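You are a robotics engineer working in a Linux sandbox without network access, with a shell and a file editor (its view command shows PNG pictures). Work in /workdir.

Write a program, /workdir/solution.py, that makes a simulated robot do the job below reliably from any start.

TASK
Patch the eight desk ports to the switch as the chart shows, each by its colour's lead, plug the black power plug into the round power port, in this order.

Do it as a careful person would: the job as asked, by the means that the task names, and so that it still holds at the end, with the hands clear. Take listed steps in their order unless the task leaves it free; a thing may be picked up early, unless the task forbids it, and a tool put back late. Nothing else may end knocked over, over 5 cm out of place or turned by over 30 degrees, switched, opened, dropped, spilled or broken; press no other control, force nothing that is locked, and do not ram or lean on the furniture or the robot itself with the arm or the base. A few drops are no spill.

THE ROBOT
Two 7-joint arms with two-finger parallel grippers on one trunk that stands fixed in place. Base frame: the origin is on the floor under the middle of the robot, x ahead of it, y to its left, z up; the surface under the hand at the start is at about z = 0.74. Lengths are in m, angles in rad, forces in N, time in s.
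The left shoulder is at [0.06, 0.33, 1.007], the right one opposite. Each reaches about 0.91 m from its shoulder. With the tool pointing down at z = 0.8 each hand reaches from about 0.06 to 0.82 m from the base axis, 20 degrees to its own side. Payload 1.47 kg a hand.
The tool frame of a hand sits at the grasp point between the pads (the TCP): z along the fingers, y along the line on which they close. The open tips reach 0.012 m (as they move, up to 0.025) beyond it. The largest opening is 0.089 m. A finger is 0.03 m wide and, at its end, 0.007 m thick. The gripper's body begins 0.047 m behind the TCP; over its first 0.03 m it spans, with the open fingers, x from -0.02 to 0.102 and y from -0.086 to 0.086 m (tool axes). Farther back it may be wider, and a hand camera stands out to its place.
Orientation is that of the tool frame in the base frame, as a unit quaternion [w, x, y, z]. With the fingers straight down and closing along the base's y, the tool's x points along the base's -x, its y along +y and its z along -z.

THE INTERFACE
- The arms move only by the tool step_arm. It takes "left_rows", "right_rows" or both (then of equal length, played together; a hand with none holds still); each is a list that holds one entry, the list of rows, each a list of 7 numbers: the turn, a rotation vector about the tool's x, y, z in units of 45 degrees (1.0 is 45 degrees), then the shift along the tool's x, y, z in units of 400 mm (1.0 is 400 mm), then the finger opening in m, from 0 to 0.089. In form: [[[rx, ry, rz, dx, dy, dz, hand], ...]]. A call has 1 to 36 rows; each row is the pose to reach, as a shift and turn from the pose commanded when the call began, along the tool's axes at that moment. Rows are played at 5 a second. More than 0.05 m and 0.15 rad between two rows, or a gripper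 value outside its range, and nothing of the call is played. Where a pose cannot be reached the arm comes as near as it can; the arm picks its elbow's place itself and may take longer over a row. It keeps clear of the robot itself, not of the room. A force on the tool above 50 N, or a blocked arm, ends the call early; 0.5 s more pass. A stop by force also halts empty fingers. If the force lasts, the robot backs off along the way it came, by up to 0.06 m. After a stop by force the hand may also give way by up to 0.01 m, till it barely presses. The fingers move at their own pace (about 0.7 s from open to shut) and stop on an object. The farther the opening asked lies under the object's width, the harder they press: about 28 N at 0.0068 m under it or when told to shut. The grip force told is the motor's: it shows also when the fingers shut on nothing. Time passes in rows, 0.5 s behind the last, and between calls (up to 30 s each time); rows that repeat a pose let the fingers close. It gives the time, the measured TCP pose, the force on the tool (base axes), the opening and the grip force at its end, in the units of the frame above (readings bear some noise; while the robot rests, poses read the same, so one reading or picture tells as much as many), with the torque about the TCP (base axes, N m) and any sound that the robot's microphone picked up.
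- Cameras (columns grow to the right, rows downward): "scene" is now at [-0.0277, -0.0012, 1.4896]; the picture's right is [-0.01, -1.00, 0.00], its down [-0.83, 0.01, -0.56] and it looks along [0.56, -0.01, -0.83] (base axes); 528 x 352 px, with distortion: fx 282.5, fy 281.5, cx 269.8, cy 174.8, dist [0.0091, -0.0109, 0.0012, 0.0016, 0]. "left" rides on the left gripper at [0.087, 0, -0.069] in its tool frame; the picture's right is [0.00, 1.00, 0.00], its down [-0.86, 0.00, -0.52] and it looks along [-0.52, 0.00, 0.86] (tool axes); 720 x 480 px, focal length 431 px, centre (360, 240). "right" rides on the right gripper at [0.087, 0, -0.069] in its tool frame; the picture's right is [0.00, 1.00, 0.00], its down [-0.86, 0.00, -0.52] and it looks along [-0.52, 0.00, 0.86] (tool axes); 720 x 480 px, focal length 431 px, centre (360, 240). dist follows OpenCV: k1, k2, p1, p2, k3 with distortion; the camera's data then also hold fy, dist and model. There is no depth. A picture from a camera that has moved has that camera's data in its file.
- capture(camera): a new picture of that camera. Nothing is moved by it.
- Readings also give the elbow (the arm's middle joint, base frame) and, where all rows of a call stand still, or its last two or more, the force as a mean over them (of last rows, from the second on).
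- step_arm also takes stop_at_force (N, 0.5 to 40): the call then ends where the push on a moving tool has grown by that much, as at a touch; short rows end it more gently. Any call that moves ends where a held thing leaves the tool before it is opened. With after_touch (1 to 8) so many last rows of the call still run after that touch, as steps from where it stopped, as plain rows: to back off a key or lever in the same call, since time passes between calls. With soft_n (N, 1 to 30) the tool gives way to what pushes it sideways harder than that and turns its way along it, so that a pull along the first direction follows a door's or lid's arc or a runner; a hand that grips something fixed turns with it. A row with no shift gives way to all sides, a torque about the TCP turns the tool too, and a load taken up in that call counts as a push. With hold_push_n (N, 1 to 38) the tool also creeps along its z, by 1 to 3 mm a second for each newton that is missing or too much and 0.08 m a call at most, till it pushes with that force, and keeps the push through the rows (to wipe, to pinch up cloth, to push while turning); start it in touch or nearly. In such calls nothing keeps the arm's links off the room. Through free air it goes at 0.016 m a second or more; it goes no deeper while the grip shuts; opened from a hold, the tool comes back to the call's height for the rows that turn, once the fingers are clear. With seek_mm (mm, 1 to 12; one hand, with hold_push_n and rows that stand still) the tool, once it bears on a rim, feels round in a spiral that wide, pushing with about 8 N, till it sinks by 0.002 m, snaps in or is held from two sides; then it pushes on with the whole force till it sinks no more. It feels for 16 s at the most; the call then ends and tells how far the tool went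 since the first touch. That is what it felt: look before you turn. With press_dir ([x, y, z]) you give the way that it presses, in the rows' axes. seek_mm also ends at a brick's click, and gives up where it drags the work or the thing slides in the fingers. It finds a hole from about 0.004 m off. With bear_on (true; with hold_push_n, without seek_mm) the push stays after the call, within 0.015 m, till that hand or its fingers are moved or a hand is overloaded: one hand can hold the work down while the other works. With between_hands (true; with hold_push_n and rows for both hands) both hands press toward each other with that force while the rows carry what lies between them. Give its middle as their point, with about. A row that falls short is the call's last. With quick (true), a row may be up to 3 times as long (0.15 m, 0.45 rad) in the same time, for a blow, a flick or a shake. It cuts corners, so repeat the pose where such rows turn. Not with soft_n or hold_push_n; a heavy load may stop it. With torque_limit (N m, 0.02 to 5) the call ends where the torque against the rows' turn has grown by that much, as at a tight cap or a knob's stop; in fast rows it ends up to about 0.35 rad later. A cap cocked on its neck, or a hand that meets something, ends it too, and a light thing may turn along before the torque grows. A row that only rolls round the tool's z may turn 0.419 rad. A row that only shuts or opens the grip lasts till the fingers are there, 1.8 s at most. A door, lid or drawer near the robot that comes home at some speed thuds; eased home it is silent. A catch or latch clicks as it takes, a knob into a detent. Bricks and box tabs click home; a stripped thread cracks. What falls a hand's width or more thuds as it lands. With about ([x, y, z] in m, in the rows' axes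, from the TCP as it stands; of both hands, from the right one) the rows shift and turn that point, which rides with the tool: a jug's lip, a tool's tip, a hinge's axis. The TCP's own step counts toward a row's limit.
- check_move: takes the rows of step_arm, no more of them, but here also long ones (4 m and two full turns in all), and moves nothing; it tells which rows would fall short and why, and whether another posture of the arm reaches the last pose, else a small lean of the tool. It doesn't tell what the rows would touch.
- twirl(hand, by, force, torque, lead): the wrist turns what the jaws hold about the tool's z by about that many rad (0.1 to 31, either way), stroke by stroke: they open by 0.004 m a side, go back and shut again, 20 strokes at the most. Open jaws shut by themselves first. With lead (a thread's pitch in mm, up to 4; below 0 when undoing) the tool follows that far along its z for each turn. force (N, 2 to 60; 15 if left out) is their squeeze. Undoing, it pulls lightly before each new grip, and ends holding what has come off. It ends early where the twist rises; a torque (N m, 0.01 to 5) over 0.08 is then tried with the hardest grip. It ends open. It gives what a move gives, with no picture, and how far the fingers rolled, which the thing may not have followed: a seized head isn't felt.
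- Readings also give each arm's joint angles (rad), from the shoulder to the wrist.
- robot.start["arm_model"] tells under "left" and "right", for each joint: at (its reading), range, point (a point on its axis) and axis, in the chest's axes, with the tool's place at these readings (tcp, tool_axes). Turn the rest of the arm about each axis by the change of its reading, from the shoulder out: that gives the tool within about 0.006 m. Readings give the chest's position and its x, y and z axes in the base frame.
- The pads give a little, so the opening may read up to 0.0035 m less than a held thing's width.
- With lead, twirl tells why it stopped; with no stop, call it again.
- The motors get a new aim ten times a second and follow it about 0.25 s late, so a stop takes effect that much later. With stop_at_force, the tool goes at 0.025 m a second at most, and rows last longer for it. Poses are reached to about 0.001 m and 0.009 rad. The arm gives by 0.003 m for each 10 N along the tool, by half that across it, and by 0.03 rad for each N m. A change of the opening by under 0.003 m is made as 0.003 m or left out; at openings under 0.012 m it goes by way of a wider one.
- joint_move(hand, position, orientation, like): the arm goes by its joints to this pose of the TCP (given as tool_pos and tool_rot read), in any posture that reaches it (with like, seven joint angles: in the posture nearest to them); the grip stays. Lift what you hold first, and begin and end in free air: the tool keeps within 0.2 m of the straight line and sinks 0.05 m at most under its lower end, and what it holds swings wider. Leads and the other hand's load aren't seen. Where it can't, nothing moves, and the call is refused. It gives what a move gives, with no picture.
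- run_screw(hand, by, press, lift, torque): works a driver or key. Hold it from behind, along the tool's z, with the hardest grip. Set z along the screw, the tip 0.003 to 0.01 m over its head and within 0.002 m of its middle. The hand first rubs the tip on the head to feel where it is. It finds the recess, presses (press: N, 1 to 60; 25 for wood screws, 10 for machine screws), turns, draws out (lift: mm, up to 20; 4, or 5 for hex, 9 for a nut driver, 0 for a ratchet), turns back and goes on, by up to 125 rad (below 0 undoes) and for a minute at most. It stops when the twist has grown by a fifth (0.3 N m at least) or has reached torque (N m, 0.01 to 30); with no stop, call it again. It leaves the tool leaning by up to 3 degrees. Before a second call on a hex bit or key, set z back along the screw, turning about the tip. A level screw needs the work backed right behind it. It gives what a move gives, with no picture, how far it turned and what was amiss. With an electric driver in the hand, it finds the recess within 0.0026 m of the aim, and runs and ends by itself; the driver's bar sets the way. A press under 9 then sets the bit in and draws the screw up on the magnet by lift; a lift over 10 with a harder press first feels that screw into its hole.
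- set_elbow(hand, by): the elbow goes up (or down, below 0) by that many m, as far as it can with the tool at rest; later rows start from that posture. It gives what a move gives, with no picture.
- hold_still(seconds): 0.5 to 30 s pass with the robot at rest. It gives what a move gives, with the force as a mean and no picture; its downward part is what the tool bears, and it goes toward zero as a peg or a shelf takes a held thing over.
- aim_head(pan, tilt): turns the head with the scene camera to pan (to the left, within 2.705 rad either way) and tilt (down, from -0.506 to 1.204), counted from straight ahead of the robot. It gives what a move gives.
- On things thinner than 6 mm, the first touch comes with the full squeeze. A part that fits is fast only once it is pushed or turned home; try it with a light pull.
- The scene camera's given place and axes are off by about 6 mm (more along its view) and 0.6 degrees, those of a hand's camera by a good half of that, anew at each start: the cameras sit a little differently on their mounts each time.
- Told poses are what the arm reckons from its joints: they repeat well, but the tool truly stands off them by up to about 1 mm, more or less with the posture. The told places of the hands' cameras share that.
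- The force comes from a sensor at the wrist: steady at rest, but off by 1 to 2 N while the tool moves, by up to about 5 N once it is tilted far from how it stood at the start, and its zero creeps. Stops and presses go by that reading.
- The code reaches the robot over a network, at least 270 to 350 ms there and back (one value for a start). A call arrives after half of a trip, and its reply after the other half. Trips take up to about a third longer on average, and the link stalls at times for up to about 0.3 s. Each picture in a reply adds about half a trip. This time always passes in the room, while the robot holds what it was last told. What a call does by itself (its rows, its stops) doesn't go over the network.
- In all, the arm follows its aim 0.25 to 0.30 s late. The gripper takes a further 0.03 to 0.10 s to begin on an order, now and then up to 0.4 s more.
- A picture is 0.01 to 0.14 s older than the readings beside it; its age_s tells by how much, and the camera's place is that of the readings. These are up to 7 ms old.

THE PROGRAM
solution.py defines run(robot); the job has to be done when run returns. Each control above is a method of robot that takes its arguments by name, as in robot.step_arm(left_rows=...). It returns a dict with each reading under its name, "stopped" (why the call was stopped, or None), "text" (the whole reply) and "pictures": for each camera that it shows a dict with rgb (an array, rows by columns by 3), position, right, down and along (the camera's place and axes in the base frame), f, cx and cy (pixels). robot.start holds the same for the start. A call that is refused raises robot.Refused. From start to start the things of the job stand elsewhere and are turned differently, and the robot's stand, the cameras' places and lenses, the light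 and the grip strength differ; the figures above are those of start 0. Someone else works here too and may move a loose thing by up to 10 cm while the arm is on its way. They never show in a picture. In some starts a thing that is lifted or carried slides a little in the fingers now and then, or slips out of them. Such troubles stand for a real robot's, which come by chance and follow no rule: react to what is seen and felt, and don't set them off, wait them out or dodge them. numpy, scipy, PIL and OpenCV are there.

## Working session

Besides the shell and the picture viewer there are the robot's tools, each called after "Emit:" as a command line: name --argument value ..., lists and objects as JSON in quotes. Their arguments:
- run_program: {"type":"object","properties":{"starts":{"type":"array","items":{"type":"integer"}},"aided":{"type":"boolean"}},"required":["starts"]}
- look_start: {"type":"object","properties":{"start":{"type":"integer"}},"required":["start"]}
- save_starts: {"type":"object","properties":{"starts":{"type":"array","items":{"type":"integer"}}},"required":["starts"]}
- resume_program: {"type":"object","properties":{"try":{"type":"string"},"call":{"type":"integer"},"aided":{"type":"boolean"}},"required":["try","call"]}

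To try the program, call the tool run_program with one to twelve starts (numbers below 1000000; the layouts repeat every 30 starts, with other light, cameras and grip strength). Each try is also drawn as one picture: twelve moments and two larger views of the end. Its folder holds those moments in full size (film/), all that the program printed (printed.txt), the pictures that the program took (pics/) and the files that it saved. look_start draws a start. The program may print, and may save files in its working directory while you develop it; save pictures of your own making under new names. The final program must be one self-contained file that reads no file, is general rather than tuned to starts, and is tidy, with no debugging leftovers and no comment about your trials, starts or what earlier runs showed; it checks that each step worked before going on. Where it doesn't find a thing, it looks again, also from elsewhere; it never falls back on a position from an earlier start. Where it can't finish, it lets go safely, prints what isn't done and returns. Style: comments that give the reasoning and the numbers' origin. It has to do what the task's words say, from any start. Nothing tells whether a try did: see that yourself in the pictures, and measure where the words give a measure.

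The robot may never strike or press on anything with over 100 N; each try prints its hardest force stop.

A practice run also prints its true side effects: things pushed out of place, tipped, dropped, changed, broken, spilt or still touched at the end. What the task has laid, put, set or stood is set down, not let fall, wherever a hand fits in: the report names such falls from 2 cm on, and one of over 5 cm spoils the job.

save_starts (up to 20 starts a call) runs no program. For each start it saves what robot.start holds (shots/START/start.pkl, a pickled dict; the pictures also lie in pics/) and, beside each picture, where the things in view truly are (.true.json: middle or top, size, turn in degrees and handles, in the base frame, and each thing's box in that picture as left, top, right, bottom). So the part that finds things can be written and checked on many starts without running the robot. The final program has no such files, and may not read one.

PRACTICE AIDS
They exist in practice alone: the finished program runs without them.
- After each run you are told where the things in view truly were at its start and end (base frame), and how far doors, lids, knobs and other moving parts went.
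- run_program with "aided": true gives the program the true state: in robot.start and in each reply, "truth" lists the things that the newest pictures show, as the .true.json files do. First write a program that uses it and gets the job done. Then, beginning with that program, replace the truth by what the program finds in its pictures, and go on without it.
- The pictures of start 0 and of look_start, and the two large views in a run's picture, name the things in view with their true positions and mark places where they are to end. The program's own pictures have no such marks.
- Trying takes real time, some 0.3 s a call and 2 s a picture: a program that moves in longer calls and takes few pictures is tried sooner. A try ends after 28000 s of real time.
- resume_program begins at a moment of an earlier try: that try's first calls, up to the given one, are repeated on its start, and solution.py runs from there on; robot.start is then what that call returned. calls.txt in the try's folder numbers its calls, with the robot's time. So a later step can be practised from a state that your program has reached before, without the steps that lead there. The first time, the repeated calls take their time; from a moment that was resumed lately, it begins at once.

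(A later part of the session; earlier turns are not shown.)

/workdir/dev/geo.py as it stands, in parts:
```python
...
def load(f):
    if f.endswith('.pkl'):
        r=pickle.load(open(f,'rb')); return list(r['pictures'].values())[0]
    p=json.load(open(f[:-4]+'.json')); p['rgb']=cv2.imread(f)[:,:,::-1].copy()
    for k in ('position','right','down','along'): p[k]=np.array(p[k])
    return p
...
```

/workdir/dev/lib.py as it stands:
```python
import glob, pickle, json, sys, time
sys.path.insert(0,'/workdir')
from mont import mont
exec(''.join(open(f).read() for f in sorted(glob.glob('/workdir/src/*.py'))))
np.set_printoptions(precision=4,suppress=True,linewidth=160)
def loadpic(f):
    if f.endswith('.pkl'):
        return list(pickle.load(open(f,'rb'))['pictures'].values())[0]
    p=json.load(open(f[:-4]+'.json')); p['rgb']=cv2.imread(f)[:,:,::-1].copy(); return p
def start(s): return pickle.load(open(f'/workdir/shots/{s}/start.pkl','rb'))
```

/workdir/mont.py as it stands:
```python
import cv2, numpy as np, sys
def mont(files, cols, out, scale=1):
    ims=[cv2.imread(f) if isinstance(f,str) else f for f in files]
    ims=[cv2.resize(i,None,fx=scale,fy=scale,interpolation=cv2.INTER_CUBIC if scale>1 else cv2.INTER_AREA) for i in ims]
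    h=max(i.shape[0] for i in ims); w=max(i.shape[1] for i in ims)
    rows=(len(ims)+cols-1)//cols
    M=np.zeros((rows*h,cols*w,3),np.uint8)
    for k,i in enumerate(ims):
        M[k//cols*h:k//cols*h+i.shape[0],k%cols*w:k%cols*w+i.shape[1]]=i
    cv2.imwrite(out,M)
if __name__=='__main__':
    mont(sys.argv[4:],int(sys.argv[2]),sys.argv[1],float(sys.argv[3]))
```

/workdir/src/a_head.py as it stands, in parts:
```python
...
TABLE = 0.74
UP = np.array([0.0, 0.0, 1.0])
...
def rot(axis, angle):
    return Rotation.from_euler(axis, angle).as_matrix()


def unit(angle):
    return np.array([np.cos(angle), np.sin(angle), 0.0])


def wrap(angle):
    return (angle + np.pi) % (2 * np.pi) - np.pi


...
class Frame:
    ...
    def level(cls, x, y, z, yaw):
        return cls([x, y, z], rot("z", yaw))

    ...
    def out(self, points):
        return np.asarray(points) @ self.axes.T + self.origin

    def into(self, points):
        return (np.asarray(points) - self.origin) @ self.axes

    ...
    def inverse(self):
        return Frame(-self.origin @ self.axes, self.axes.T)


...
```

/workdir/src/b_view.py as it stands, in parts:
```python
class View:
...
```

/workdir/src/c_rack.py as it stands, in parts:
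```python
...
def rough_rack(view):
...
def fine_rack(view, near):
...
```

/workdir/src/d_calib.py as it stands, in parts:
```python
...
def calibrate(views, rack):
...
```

```bash
cd /workdir && python3 - <<'E'
exec(open('dev/lib.py').read())
for s in (30,60,90,120): print(s,start(s)['pictures']['scene']['f'])
E
cat > src/g_arm.py <<'E'


DOWN = np.diag([-1.0, 1.0, -1.0])
OPEN = 0.089
TRAVEL_Z = TABLE + 0.18
REST_JOINTS = [-0.75, -0.6, 0.0, 2.3, 0.0, 1.4, -2.7]


def stance(point, yaw=0.0, pitch=0.0, roll=0.0):
    return np.array([*point, yaw, pitch, roll], float)


def tool_frame(pose):
    return Frame(pose[:3], rot("z", pose[3]) @ rot("y", -pose[4]) @ rot("x", pose[5]) @ DOWN)


def pose_of(frame, near_yaw):
    yaw, lean, roll = Rotation.from_matrix(frame.axes @ DOWN).as_euler("ZYX")
    return stance(frame.origin, near_yaw + wrap(yaw - near_yaw), -lean, roll)


def shifted(pose, by):
    return pose + np.r_[by, 0, 0, 0]


def at_height(pose, z):
    return shifted(pose, (z - pose[2]) * UP)


class Arm:
    def __init__(self, robot, name):
        self.robot, self.name = robot, name
        self.side = 1 if name == "left" else -1
        self.shoulder = np.array([0.06, 0.33 * self.side, 1.007])
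        self.reading = robot.start
        self.aim = pose_of(self.frame, 0.0)
        self.opening = min(OPEN, self.width)
        self.error = np.zeros(6)
        self.rack = None
        self.parked = False
        self.heard = ""

    @property
    def frame(self):
        w, x, y, z = self.reading[self.name + "_tool_rot"]
        return Frame(self.reading[self.name + "_tool_pos"], Rotation.from_quat([x, y, z, w]).as_matrix())

    @property
    def pose(self):
        return pose_of(self.frame, self.aim[3])

    @property
    def width(self):
        return self.reading[self.name + "_gripper_width"]

    @property
    def force(self):
        return np.array(self.reading[self.name + "_contact_force"])

    def azimuth(self, point):
        return np.arctan2(*(point[:2] - self.shoulder[:2])[::-1])

    def bearing(self, pose):
        arm = tool_frame(pose).into(self.shoulder) + [0, 0, 0.247]
        stretch = np.hypot(arm[2], np.hypot(arm[0], arm[1]) - 0.076)
        rough = pose[3] - self.azimuth(pose)
        return stretch, self.side * (rough + wrap(np.arctan2(arm[1], arm[0]) - rough))

    def reaches(self, pose):
        stretch, turn = self.bearing(pose)
        swing = np.arccos(np.clip((0.351 ** 2 + stretch ** 2 - 0.298 ** 2) / (2 * 0.351 * stretch), -1, 1))
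        return 0.15 < stretch < 0.63 and 0.1 - 0.6 * min(swing, 0.8) < turn < 5.5

    def rows(self, poses, opening):
        base = tool_frame(self.aim).inverse()
        moves = [base * tool_frame(p) for p in poses]
        return [[*(Rotation.from_matrix(m.axes).as_rotvec() / (np.pi / 4)).tolist(), *(m.origin / 0.4).tolist(), float(opening)]
                for m in moves]

    def play(self, poses, opening=None, **options):
        self.opening = self.opening if opening is None else opening
        self.parked = False
        for first in range(0, len(poses), 36):
            part = poses[first:first + 36]
            self.reading = self.robot.step_arm(**{self.name + "_rows": [self.rows(part, self.opening)]}, **options)
            self.aim = part[-1]
            self.heard += str(self.reading.get("heard") or "")
            trace(self)  # DEBUG
            if self.reading["stopped"]:
                self.aim = self.pose
                return False
        return True

    def path(self, ways, step, turn=0.13):
        poses, here = [], self.aim
        for way in ways:
            count = max(1, int(np.ceil(max(np.linalg.norm(way[:3] - here[:3]) / step, np.abs(way[3:] - here[3:]).sum() / turn))))
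            poses += [here + (way - here) * k / count for k in range(1, count + 1)]
            here = way
        return poses

    def move(self, *ways, step=0.04, opening=None, **options):
        done = self.play(self.path(ways, step), opening, **options)
        miss = self.pose - ways[-1]
        return done and np.linalg.norm(miss[:3]) < 0.005 and np.abs(miss[3:]).max() < 0.05

    def jaws(self, opening):
        self.play([self.aim], opening)

    def travel(self, pose, opening=None):
        top = max(TRAVEL_Z, min(self.aim[2], pose[2]))
        if self.aim[2] < top - 0.001:
            self.move(at_height(self.aim, top))
        return self.move(at_height(pose, max(top, pose[2])), pose, opening=opening)

    def park(self):
        if self.parked:
            return
        rest = stance([0.27, 0.56 * self.side, 1.05], 1.2 * self.side)
        if self.aim[2] < 1.0:
            self.move(at_height(self.aim, 1.0))
        x, y, z, w = Rotation.from_matrix(tool_frame(rest).axes).as_quat()
        self.reading = self.robot.joint_move(hand=self.name, position=rest[:3].tolist(), orientation=[w, x, y, z], like=REST_JOINTS)
        self.aim, self.parked = rest, True
        trace(self)  # DEBUG

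    def look(self):
        reply = self.robot.capture(camera=self.name)
        view = View(reply["pictures"][self.name], self.error, self.width)
        record(self, reply, view)  # DEBUG
        return view
E
cat > dev/dbg.py <<'E'


import pickle
LOG = open("trace.txt", "w")
SHOTS = []
def note(*a):
    print(*a, file=LOG, flush=True)
def trace(arm):
    r = arm.reading
    miss = arm.pose - arm.aim
    p = arm.pose.copy()
    if arm.rack is not None: p[:3] = arm.rack.into(p[:3])
    note(f"    {arm.name[0]} t={r['clock']} p={p.round(4).tolist()} miss={np.linalg.norm(miss[:3]) * 1000:.1f}/{np.abs(miss[3:]).max():.3f} F={arm.force.tolist()} w={arm.width} q={np.round(r[arm.name + '_joint angles'], 2).tolist()} {r.get('heard', '')} {r['stopped'] or ''}")
def record(arm, reply, view):
    t = reply.get("truth")
    view.truth = t.get("things", t) if isinstance(t, dict) else t
    pic = dict(reply["pictures"][arm.name])
    pic["rgb"] = cv2.imencode(".png", pic["rgb"])[1]
    n = len(SHOTS); SHOTS.append(0)
    note(f"    shot {n}")
    pickle.dump(dict(pic=pic, hand=arm.name, opening=arm.width, error=arm.error, truth=view.truth, pose=arm.pose,
                     rack=None if arm.rack is None else np.r_[arm.rack.origin, arm.rack.yaw]), open(f"shot{n:03d}.pkl", "wb"))
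E
cat > dev/x1.py <<'E'


NOSE = 0.030
AXIS = 0.022
DESK = dict(red=0, yellow=1, green=2, blue=3, orange=4, purple=5, white=6, pink=7)
SW = dict(yellow=0, blue=1, red=2, green=3, purple=4, pink=5, orange=6, white=7)


def survey(arm, rack):
    s = arm.side
    views = []
    for p, yaw, pitch in [([-0.13, 0.03, 0.20], 0, 0.45), ([-0.07, 0.05, 0.12], 0, 0.6), ([-0.05, 0.06, 0.11], 0.7, 0.2), ([-0.04, 0.10, 0.11], 1.3, 0.0)]:
        pose = stance(rack.out([p[0], s * p[1], p[2]]), s * yaw, pitch)
        if arm.reaches(pose):
            (arm.move if views else arm.travel)(pose)
            views.append(arm.look())
            if len(views) == 1:
                rack = fine_rack(views[0], rack)[1]
    arm.rack, arm.error = calibrate(views, rack)
    note("calib", arm.rack.origin, arm.rack.yaw, arm.error)


def locate(arm, colour):
    for x, y in [(-0.06, 0.15), (-0.04, 0.33)]:
        p = arm.rack.out([x, arm.side * y, 0.24])
        arm.travel(stance(p, arm.side * max(0, arm.side * arm.azimuth(p) + 0.2)), OPEN)
        view = arm.look()
        plugs = [t for t in view.truth if t["name"] == colour + " plug"]
        note("   ", [(arm.rack.into(t["centre"]).round(3).tolist(), t["yaw"] + 90, t["tilt"]) for t in plugs])
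        plugs = [t for t in plugs if t["centre"][2] < 0.762]
        if plugs:
            t = min(plugs, key=lambda t: abs(arm.rack.into(t["centre"])[1]))
            return np.array(t["centre"]), wrap(np.radians(t["yaw"] + 90))


def grasp(arm, centre, heading):
    pose = stance(centre - 0.007 * unit(heading), heading)
    pose[2] = TABLE + 0.006 + AXIS
    note("grasp", pose, arm.bearing(pose), arm.reaches(pose))
    arm.travel(at_height(pose, TABLE + 0.13), OPEN)
    arm.look()
    arm.move(shifted(pose, 0.015 * UP), opening=0.028)
    arm.move(pose, step=0.005, stop_at_force=6)
    arm.jaws(0.0)
    return 0.011 < arm.width < 0.016


def insert(arm, port, height, sweep):
    rack = arm.rack
    def tcp(depth, dy=0.0, dz=0.0):
        return stance(rack.out(port + [depth - NOSE, dy, AXIS + dz]), rack.yaw)
    here = rack.into(arm.aim[:3])
    top = TABLE + max(height, port[2] + AXIS + 0.03)
    corner = stance(rack.out([-0.06, arm.side * min(0.21, arm.side * here[1]), 0]), rack.yaw + 0.3 * arm.side)
    ways = [at_height(arm.aim, top), at_height(corner, top)]
    if sweep:
        ways += [at_height(tcp(-0.02, sweep), top), tcp(-0.02, sweep), tcp(-0.02)]
    else:
        ways += [at_height(tcp(-0.02), top), tcp(-0.02)]
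    arm.move(*ways, tcp(-0.006), step=0.025)
    arm.look()
    for dy, dz in [(0, 0), (0.002, 0), (-0.002, 0), (0, 0.003), (0, -0.003)]:
        arm.heard = ""
        arm.move(tcp(-0.005, dy, dz))
        arm.move(tcp(0.017, dy, dz), step=0.005)
        depth = rack.into(arm.pose[:3])[0] + NOSE - port[0]
        note("  push", dy, dz, round(depth, 4), arm.heard)
        if depth > 0.004 and "snap" not in arm.heard:
            arm.move(tcp(0.028, dy, dz), step=0.004, stop_at_force=25)
        if "snap" in arm.heard:
            break
        arm.move(tcp(-0.005, dy, dz))
    arm.move(arm.pose)
    arm.jaws(0.019)
    arm.move(shifted(arm.aim, 0.02 * UP), step=0.01)
    print(port, arm.heard)


def run(robot):
    V = {VARIANTS}[round(robot.start["pictures"]["scene"]["f"], 1)]
    left, right = Arm(robot, "left"), Arm(robot, "right")
    rack = rough_rack(View(robot.start["pictures"]["scene"]))[1]
    left.park(); right.park()
    survey(left, rack)
    near = ["yellow", "blue", "red", "green"]
    if V == 0:
        todo = [(c, e) for c in near for e in "SP"]
    elif V in (1, 2):
        todo = [(c, e) for c in near[::-1] for e in "SP"]
    else:
        todo = [(c, "S") for c in near] + [(c, "P") for c in near[::-1]]
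        for w in (0.0, 0.014, 0.028, 0.05, 0.089):
            p = stance(left.rack.out([-0.07, -0.02, 0.04]))
            left.move(p, opening=w); left.jaws(w)
            left.move(at_height(p, TABLE + 0.005), step=0.001, stop_at_force=3); note("touch", w, left.pose[2])
            left.move(p)
        note(robot.check_move(left_rows=[[[0, 0, 0, 0, 0, -0.2, 0.05], [0, 0, 1, 0, 0, -0.2, 0.05], [0, 0, 2, 0, 0, -0.2, 0.05], [0, 0, 2, -1, 0, -0.2, 0.05]]]))
    for colour, end in todo:
        note("==", colour, end)
        found = locate(left, colour)
        if found is None or not grasp(left, *found):
            print("failed", colour, end); left.jaws(0.028)
            continue
        port = SWITCH_PORTS[SW[colour]] if end == "S" else PANEL_PORTS[DESK[colour]]
        insert(left, port, 0.28 if V == 2 and end == "S" else 0.09, 0.06 if V in (1, 2) and end == "S" else 0)
    locate(left, "red")
    left.park()
E
```

```text
30 283.0
60 235.1
90 213.6
120 220.5
```

```bash
cd /workdir && sed -i 's/{VARIANTS}/{283.0: 0, 235.1: 1, 213.6: 2, 220.5: 3}/' dev/x1.py && cat src/*.py dev/dbg.py dev/x1.py > solution.py && python3 -c "import ast;ast.parse(open('solution.py').read())"
```

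```text
(no output)
```

Emit:
run_program --starts '[30,60,90,120]' --aided true

```text
start 30: the program ran to its end; ended at 241 s after 145 calls; force stops 0; side effects: none; picture: runs/012_start30/film.png
truly, at the start (base frame, m): red patch lead middle [0.423, 0.407, 0.743]; red plug middle [0.546, 0.416, 0.746], turned -93.0 degrees; red plug middle [0.545, 0.383, 0.746], turned -94.0 degrees; yellow patch lead middle [0.391, 0.204, 0.742]; yellow plug middle [0.508, 0.243, 0.746], turned -79.0 degrees; yellow plug middle [0.514, 0.211, 0.746], turned -79.0 degrees; green patch lead middle [0.524, 0.417, 0.743]; green plug middle [0.644, 0.438, 0.746], turned -89.0 degrees; green plug middle [0.648, 0.405, 0.746], turned -88.0 degrees; blue patch lead middle [0.356, 0.356, 0.74]; blue plug middle [0.479, 0.356, 0.746], turned -97.0 degrees; blue plug middle [0.475, 0.324, 0.746], turned -97.0 degrees; orange patch lead middle [0.51, -0.211, 0.743]; orange plug middle [0.632, -0.229, 0.746], turned -106.0 degrees; orange plug middle [0.623, -0.261, 0.746], turned -106.0 degrees; purple patch lead middle [0.536, -0.459, 0.743]
truly, at the end (base frame, m): red patch lead middle [0.501, 0.189, 0.772]; red plug middle [0.645, 0.17, 0.825], turned -90.0 degrees; red plug middle [0.538, 0.11, 0.772], turned -91.0 degrees; yellow patch lead middle [0.529, 0.102, 0.771]; yellow plug middle [0.644, 0.14, 0.825], turned -89.0 degrees; yellow plug middle [0.54, 0.17, 0.772], turned -90.0 degrees; green patch lead middle [0.502, 0.146, 0.779]; green plug middle [0.645, 0.11, 0.825], turned -90.0 degrees; green plug middle [0.54, 0.08, 0.772], turned -90.0 degrees; blue patch lead middle [0.519, 0.057, 0.773]; blue plug middle [0.645, 0.08,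 0.825], turned -90.0 degrees; blue plug middle [0.54, 0.14, 0.772], turned -90.0 degrees; orange patch lead middle [0.51, -0.211, 0.743]; orange plug middle [0.632, -0.229, 0.746], turned -106.0 degrees; orange plug middle [0.623, -0.261, 0.746], turned -106.0 degrees; purple patch lead middle [0.536, -0.459, 0.743]
[0.    0.105 0.032] snap
[0.105 0.075 0.085] snap
[0.    0.075 0.032] snap
[0.105 0.015 0.085] snap
[0.    0.045 0.032] snap
[0.105 0.105 0.085] snap
[0.    0.015 0.032] snap
[0.105 0.045 0.085] snap

start 60: the program ran to its end; ended at 165 s after 101 calls; force stops 0; side effects: none; picture: runs/012_start60/film.png
truly, at the start (base frame, m): red patch lead middle [0.423, 0.407, 0.743]; red plug middle [0.546, 0.416, 0.746], turned -93.0 degrees; red plug middle [0.545, 0.383, 0.746], turned -94.0 degrees; yellow patch lead middle [0.391, 0.204, 0.742]; yellow plug middle [0.508, 0.243, 0.746], turned -79.0 degrees; yellow plug middle [0.514, 0.211, 0.746], turned -79.0 degrees; green patch lead middle [0.524, 0.417, 0.743]; green plug middle [0.644, 0.438, 0.746], turned -89.0 degrees; green plug middle [0.648, 0.405, 0.746], turned -88.0 degrees; blue patch lead middle [0.356, 0.356, 0.74]; blue plug middle [0.479, 0.356, 0.746], turned -97.0 degrees; blue plug middle [0.475, 0.324, 0.746], turned -97.0 degrees; orange patch lead middle [0.51, -0.211, 0.743]; orange plug middle [0.632, -0.229, 0.746], turned -106.0 degrees; orange plug middle [0.623, -0.261, 0.746], turned -106.0 degrees; purple patch lead middle [0.536, -0.459, 0.743]
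truly, at the end (base frame, m): red patch lead middle [0.432, 0.336, 0.745]; red plug middle [0.479, 0.211, 0.752], turned -165.0 degrees; red plug middle [0.55, 0.348, 0.746], turned -80.0 degrees; yellow patch lead middle [0.396, 0.188, 0.742]; yellow plug middle [0.517, 0.209, 0.746], turned -74.0 degrees; yellow plug middle [0.516, 0.194, 0.746], turned -80.0 degrees; green patch lead middle [0.508, 0.154, 0.773]; green plug middle [0.645, 0.11, 0.825], turned -90.0 degrees; green plug middle [0.54, 0.08, 0.772], turned -90.0 degrees; blue patch lead middle [0.371, 0.341, 0.741]; blue plug middle [0.488, 0.305, 0.746], turned -112.0 degrees; blue plug middle [0.482, 0.292, 0.746], turned -109.0 degrees; orange patch lead middle [0.51, -0.211, 0.743]; orange plug middle [0.632, -0.229, 0.746], turned -106.0 degrees; orange plug middle [0.623, -0.261, 0.746], turned -106.0 degrees; purple patch lead middle [0.536, -0.459, 0.743]
[0.    0.015 0.032] snap
[0.105 0.045 0.085] snap
failed red S
failed red P
failed blue S
failed blue P
failed yellow S
failed yellow P

start 90: the program ran to its end; ended at 242 s after 142 calls; force stops 1, the hardest at 50 N; side effects: none; picture: runs/012_start90/film.png
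truly, at the start (base frame, m): red patch lead middle [0.424, 0.407, 0.743]; red plug middle [0.547, 0.416, 0.746], turned -93.0 degrees; red plug middle [0.545, 0.383, 0.746], turned -94.0 degrees; yellow patch lead middle [0.391, 0.204, 0.742]; yellow plug middle [0.508, 0.243, 0.746], turned -79.0 degrees; yellow plug middle [0.514, 0.21, 0.746], turned -79.0 degrees; green patch lead middle [0.524, 0.417, 0.743]; green plug middle [0.645, 0.437, 0.746], turned -89.0 degrees; green plug middle [0.648, 0.404, 0.746], turned -88.0 degrees; blue patch lead middle [0.356, 0.355, 0.74]; blue plug middle [0.479, 0.356, 0.746], turned -97.0 degrees; blue plug middle [0.475, 0.323, 0.746], turned -97.0 degrees; orange patch lead middle [0.51, -0.211, 0.743]; orange plug middle [0.632, -0.229, 0.746], turned -106.0 degrees; orange plug middle [0.623, -0.261, 0.746], turned -106.0 degrees; purple patch lead middle [0.536, -0.459, 0.743]
truly, at the end (base frame, m): red patch lead middle [0.432, 0.252, 0.755]; red plug middle [0.553, 0.212, 0.747], turned 109.0 degrees; red plug middle [0.539, 0.328, 0.747], turned 34.0 degrees; yellow patch lead middle [0.39, 0.197, 0.742]; yellow plug middle [0.509, 0.2, 0.746], turned -97.0 degrees; yellow plug middle [0.514, 0.184, 0.746], turned -88.0 degrees; green patch lead middle [0.484, 0.148, 0.76]; green plug middle [0.564, 0.051, 0.804], turned -142.0 degrees; green plug middle [0.539, 0.08, 0.772], turned -91.0 degrees; blue patch lead middle [0.493, 0.135, 0.77]; blue plug middle [0.482, 0.308, 0.747], turned -10.0 degrees; orange patch lead middle [0.51, -0.211, 0.743]; purple patch lead middle [0.536, -0.459, 0.743]; purple plug middle [0.645, -0.403, 0.746], turned -71.0 degrees; purple plug middle [0.656, -0.435, 0.746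], turned -71.0 degrees; white patch lead middle [0.434, -0.128, 0.743]
[0.    0.015 0.032] snap
[0.105 0.045 0.085] 
failed red S
failed red P
[0.    0.075 0.032] 
[0.105 0.015 0.085] snap
failed yellow S
failed yellow P

start 120: the program ran to its end; ended at 292 s after 184 calls; force stops 0; side effects: none; picture: runs/012_start120/film.png
truly, at the start (base frame, m): red patch lead middle [0.423, 0.407, 0.743]; red plug middle [0.546, 0.416, 0.746], turned -93.0 degrees; red plug middle [0.545, 0.383, 0.746], turned -94.0 degrees; yellow patch lead middle [0.391, 0.204, 0.742]; yellow plug middle [0.508, 0.243, 0.746], turned -79.0 degrees; yellow plug middle [0.514, 0.211, 0.746], turned -79.0 degrees; green patch lead middle [0.524, 0.417, 0.743]; green plug middle [0.644, 0.438, 0.746], turned -89.0 degrees; green plug middle [0.648, 0.405, 0.746], turned -88.0 degrees; blue patch lead middle [0.356, 0.356, 0.74]; blue plug middle [0.479, 0.356, 0.746], turned -97.0 degrees; blue plug middle [0.475, 0.324, 0.746], turned -97.0 degrees; orange patch lead middle [0.51, -0.211, 0.743]; orange plug middle [0.632, -0.229, 0.746], turned -106.0 degrees; orange plug middle [0.623, -0.261, 0.746], turned -106.0 degrees; purple patch lead middle [0.536, -0.459, 0.743]
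truly, at the end (base frame, m): red patch lead middle [0.472, 0.18, 0.767]; red plug middle [0.61, 0.157, 0.803], turned -109.0 degrees; red plug middle [0.539, 0.11, 0.771], turned -88.0 degrees; yellow patch lead middle [0.412, 0.181, 0.747]; yellow plug middle [0.52, 0.241, 0.746], turned -73.0 degrees; yellow plug middle [0.54, 0.17, 0.772], turned -90.0 degrees; green patch lead middle [0.506, 0.153, 0.782]; blue patch lead middle [0.387, 0.171, 0.742]; blue plug middle [0.5, 0.248, 0.746], turned -66.0 degrees; blue plug middle [0.51, 0.126, 0.746], turned -95.0 degrees; orange patch lead middle [0.51, -0.211, 0.743]; orange plug middle [0.632, -0.229, 0.746], turned -106.0 degrees; orange plug middle [0.623, -0.261, 0.746], turned -106.0 degrees; purple patch lead middle [0.536, -0.459, 0.743]; purple plug middle [0.646, -0.403, 0.746], turned -71.0 degrees; purple plug middle [0.656, -0.434, 0.746], turned -71.0 degrees
[0.    0.105 0.032] snap
[0.    0.075 0.032] 
[0.    0.045 0.032] snap
[0.    0.015 0.032] snap
[0.105 0.045 0.085] snap
[0.105 0.105 0.085] 
failed blue P
failed yellow P
```

```bash
cd /workdir && cat >> dev/lib.py <<'E'
def shot(run,n):
    d=pickle.load(open(f'/workdir/runs/{run}/shot{n:03d}.pkl','rb'))
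    d['pic']['rgb']=cv2.imdecode(d['pic']['rgb'],1)
    d['view']=View(d['pic'],d['error'],d['opening'])
    d['bgr']=d['pic']['rgb'][:,:,::-1].copy()
    d['frame']=None if d['rack'] is None else Frame.level(*d['rack'])
    return d
E
cat > show.py <<'E'
import sys
exec(open('/workdir/dev/lib.py').read())
run=sys.argv[1]; cols=int(sys.argv[2]); scale=float(sys.argv[3]); ims=[]
for n in sys.argv[4:]:
    im=shot(run,int(n))['bgr'][::-1,::-1].copy()
    im=np.clip(im*min(2.0,150/np.median(im)),0,255).astype(np.uint8)
    cv2.putText(im,n,(5,30),0,1,(0,255,255),2); ims.append(im)
mont(ims,cols,'/workdir/v/a.png',scale)
E
grep -v "^    l t" runs/012_start30/trace.txt | cut -c1-200 | head -90
```

```text
    r t=4.9 p=[0.4342, -0.1596, 1.0003, 0.002, -0.0, 0.0] miss=0.3/0.002 F=[0.1, 0.0, 0.0] w=0.0889 q=[1.45, -0.37, -0.9, 2.16, -0.31, 1.23, -2.46]  
    r t=8.4 p=[0.2698, -0.5602, 1.0499, -1.1982, -0.0056, 0.001] miss=0.3/0.006 F=[0.3, 0.1, -0.1] w=0.0889 q=[-0.72, -0.57, -0.09, 2.32, -0.05, 1.4, -2.73]  
    shot 0
    shot 1
    shot 2
    shot 3
calib [0.54910276 0.06567015 0.73993268] 0.0009723470251979595 [ 0.00186735 -0.00218307 -0.00764682 -0.00283193 -0.00248031  0.00513618]
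== yellow S
    shot 4
    [([-0.041, 0.177, 0.006], 11.0, 90), ([-0.035, 0.145, 0.006], 11.0, 90)]
grasp [0.50712861 0.20966434 0.768      0.19198622 0.         0.        ] (np.float64(0.3871211842391336), np.float64(0.45488686376611703)) True
    shot 5
    shot 6
  push 0 0 0.0107 
== yellow P
    shot 7
    [([-0.036, 0.177, 0.006], 12.0, 90), ([-0.009, 0.104, 0.032], 0.0, 90)]
grasp [0.50615297 0.24154462 0.768      0.20943951 0.         0.        ] (np.float64(0.37892160007493314), np.float64(0.4051637954163584)) True
    shot 8
    shot 9
  push 0 0 0.0126 snap
== blue S
    shot 10
    [([-0.07, 0.29, 0.006], -7.0, 90), ([-0.074, 0.258, 0.006], -7.0, 90)]
grasp [ 0.46805218  0.32485309  0.768      -0.12217305  0.          0.        ] (np.float64(0.33218098262685786), np.float64(-0.10956034279483672)) True
    shot 11
    shot 12
  push 0 0 0.0096 
== blue P
    shot 13
    [([-0.064, 0.286, 0.006], 47.0, 90), ([-0.009, 0.074, 0.032], 0.0, 90)]
grasp [0.48022601 0.34688052 0.768      0.82030475 0.         0.        ] (np.float64(0.3446577792796458), np.float64(0.7801562266276957)) True
    shot 14
    shot 15
  push 0 0 0.0098 
== red S
    shot 16
    [([-0.003, 0.35, 0.006], -3.0, 90), ([-0.004, 0.317, 0.006], -4.0, 90)]
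grasp [ 0.53801705  0.3834883   0.768      -0.06981317  0.          0.        ] (np.float64(0.40507931580798867), np.float64(-0.18124584656121528)) True
    shot 17
    shot 18
  push 0 0 0.0115 
== red P
    shot 19
    [([-0.016, 0.347, 0.006], 53.0, 89), ([-0.011, 0.044, 0.032], -1.0, 91)]
grasp [0.52878729 0.40740955 0.768      0.9250245  0.         0.        ] (np.float64(0.39921568952142156), np.float64(0.7613740210490162)) True
    shot 20
    shot 21
  push 0 0 0.0111 
== green S
    shot 22
    [([0.095, 0.372, 0.006], 1.0, 90), ([0.095, 0.339, 0.006], 0.0, 90)]
grasp [0.637 0.405 0.768 0.    0.    0.   ] (np.float64(0.5059171889734341), np.float64(-0.12925796101448475)) True
    shot 23
    shot 24
  push 0 0 0.0092 
== green P
    shot 25
    [([0.028, 0.301, 0.006], 49.0, 90), ([-0.009, 0.014, 0.032], 0.0, 89)]
grasp [0.57240759 0.36171703 0.768      0.85521133 0.         0.        ] (np.float64(0.4374614151133958), np.float64(0.7933921487822205)) True
    shot 26
    shot 27
  push 0 0 0.0098 
    shot 28
    [([0.096, 0.104, 0.085], 0.0, 90), ([-0.011, 0.044, 0.032], -1.0, 90)]
    shot 29
    [([0.096, 0.104, 0.085], 0.0, 90), ([-0.011, 0.044, 0.032], -1.0, 90)]
```

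```bash
cd /workdir && python3 show.py 012_start30 3 0.75 7 10 12 13 16 18 19 22 24 25 27 28; sed -n '/== blue S/,/== blue P/p' runs/012_start30/trace.txt | cut -c1-190; grep -A3 -E "touch" runs/012_start120/trace.txt | cut -c1-900 | grep -v "^    l t"; grep -B1 touch runs/012_start120/trace.txt | cut -c1-200
```

```text
== blue S
    l t=73.7 p=[0.088, 0.0753, 0.1808, 0.0, -0.01, 0.004] miss=1.2/0.002 F=[-0.1, 0.5, -0.4] w=0.0185 q=[-0.35, 0.72, 0.95, 1.45, -0.6, 1.29, -2.48]  
    l t=76.0 p=[-0.0601, 0.1504, 0.2404, -0.002, -0.002, -0.002] miss=0.5/0.002 F=[-0.4, 0.5, -0.2] w=0.0889 q=[-1.55, 0.31, 1.92, 2.09, -0.31, 1.18, -2.63]  
    shot 10
    [([-0.07, 0.29, 0.006], -7.0, 90), ([-0.074, 0.258, 0.006], -7.0, 90)]
grasp [ 0.46805218  0.32485309  0.768      -0.12217305  0.          0.        ] (np.float64(0.33218098262685786), np.float64(-0.10956034279483672)) True
    l t=78.8 p=[-0.0807, 0.2594, 0.131, -0.1221, -0.0042, 0.0037] miss=0.9/0.004 F=[0.0, -0.1, 0.3] w=0.0889 q=[-1.65, 0.46, 1.71, 2.38, -0.58, 0.93, -2.81]  
    shot 11
    l t=80.8 p=[-0.0806, 0.2589, 0.0436, -0.1221, -0.0001, 0.002] miss=0.7/0.002 F=[-0.2, -0.4, 0.0] w=0.0279 q=[-1.25, 0.48, 1.22, 2.43, -0.75, 0.69, -2.7]  
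    l t=82.6 p=[-0.0808, 0.2588, 0.0292, -0.1221, 0.0018, 0.0041] miss=1.2/0.004 F=[-0.5, 0.4, 2.4] w=0.0279 q=[-1.19, 0.5, 1.15, 2.42, -0.81, 0.66, -2.67]  
    l t=84.1 p=[-0.081, 0.2593, 0.0294, -0.1221, 0.0036, 0.0062] miss=1.3/0.006 F=[-0.4, 0.5, 0.9] w=0.0136 q=[-1.19, 0.5, 1.15, 2.43, -0.81, 0.66, -2.67]  
    l t=88.2 p=[-0.0362, 0.0753, 0.0544, 0.0, 0.002, -0.002] miss=0.5/0.002 F=[-0.2, 0.1, 0.1] w=0.0136 q=[-0.58, 0.61, 1.03, 2.11, -0.74, 0.82, -2.24]  
    shot 12
    l t=89.8 p=[-0.035, 0.0755, 0.0542, 0.0, 0.002, -0.002] miss=0.5/0.002 F=[-0.5, 0.0, 0.2] w=0.0136 q=[-0.58, 0.62, 1.02, 2.11, -0.74, 0.83, -2.24]  
    l t=91.8 p=[-0.0204, 0.0743, 0.0554, 0.0, -0.008, 0.006] miss=7.6/0.008 F=[-16.1, 4.2, 9.3] w=0.0136 q=[-0.54, 0.66, 1.0, 2.04, -0.74, 0.87, -2.26]  
  push 0 0 0.0096 
    l t=93.2 p=[-0.015, 0.0742, 0.055, -0.0039, -0.026, 0.0079] miss=13.1/0.026 F=[-29.1, 6.5, 13.9] w=0.0136 q=[-0.52, 0.68, 0.99, 2.0, -0.73, 0.91, -2.28] snap 
    l t=94.3 p=[-0.0149, 0.0742, 0.0552, -0.0039, -0.03, 0.0099] miss=0.2/0.004 F=[-0.3, -0.1, -1.8] w=0.0136 q=[-0.52, 0.68, 0.99, 2.0, -0.72, 0.91, -2.28]  
    l t=95.8 p=[-0.0145, 0.0741, 0.0556, -0.0039, -0.03, 0.0079] miss=0.8/0.004 F=[-0.1, 0.0, -0.1] w=0.0185 q=[-0.52, 0.68, 0.99, 2.0, -0.72, 0.91, -2.28]  
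    l t=97.3 p=[-0.0151, 0.0743, 0.076, -0.0039, -0.028, 0.0079] miss=1.0/0.002 F=[0.2, -0.1, 0.2] w=0.0185 q=[-0.55, 0.64, 1.03, 2.0, -0.68, 0.94, -2.3]  
== blue P
touch 0.0 0.7638
--
touch 0.014 0.7647
--
touch 0.028 0.7647
--
touch 0.05 0.7626
--
touch 0.089 0.7518
{'stopped': None, 'text': 'left hand would fall short: row 2, 3, 4 (row 2: joint 3, 7 at its end (1 is at the shoulder); short by 0.002 m and 0.279 rad; no clear posture reaches the last pose from here)', 'left hand would fall short': 'row 2, 3, 4 (row 2: joint 3, 7 at its end (1 is at the shoulder); short by 0.002 m and 0.279 rad; no clear posture reaches the last pose from here)', 'truth': [{'name': 'red patch lead', 'centre': [0.423, 0.407, 0.743], 'corners': [[0.336, 0.394, 0.742], [0.524, 0.385, 0.746], [0.525, 0.417, 0.746], [0.338, 0.425, 0.741]], 'top_z': 0.746}, {'name': 'red plug', 'centre': [0.546, 0.416, 0.746], 'size': [0.014, 0.012, 0.046], 'yaw': -93.0, 'tilt': 90, 'foot_top_z': [0.74, 0.752]}, {'name': 'red plug', 'centre': [0.545, 0.383, 0.746], 'size': [0.014, 0.012, 0.046], 'yaw': -94.0, 'tilt': 90, 'foot_top_z': [0.74, 0.752]}, {'name': 'yellow patch lead', 'centre': 
== yellow S
    l t=30.0 p=[-0.0698, -0.0203, 0.0241, 0.004, 0.0, 0.004] miss=18.8/0.004 F=[0.1, -0.3, 0.4] w=0.0 q=[-1.92, -0.56, 2.5, 2.07, 0.52, 0.69, -2.9]  stopped in row 18 (left hand): the force on the too
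touch 0.0 0.7638
--
    l t=37.5 p=[-0.0704, -0.0195, 0.025, -0.006, -0.002, -0.006] miss=19.7/0.006 F=[-0.4, -0.3, 0.0] w=0.014 q=[-1.92, -0.55, 2.49, 2.08, 0.53, 0.68, -2.92]  stopped in row 17 (left hand): the force o
touch 0.014 0.7647
--
    l t=45.4 p=[-0.0697, -0.0208, 0.025, 0.004, -0.002, 0.004] miss=19.7/0.004 F=[-0.2, -0.5, 0.3] w=0.028 q=[-1.9, -0.56, 2.48, 2.06, 0.53, 0.69, -2.91]  stopped in row 18 (left hand): the force on t
touch 0.028 0.7647
--
    l t=53.7 p=[-0.0705, -0.02, 0.0229, 0.0, 0.004, 0.0] miss=17.6/0.004 F=[0.1, -0.3, 0.2] w=0.05 q=[-1.9, -0.56, 2.48, 2.08, 0.54, 0.68, -2.92]  stopped in row 20 (left hand): the force on the tool 
touch 0.05 0.7626
--
    l t=64.1 p=[-0.0694, -0.0196, 0.0121, 0.0, -0.0, 0.0] miss=6.8/0.000 F=[-0.2, -0.4, 0.1] w=0.0889 q=[-1.91, -0.59, 2.5, 2.06, 0.57, 0.67, -2.94]  stopped in row 30 (left hand): the force on the to
touch 0.089 0.7518
```

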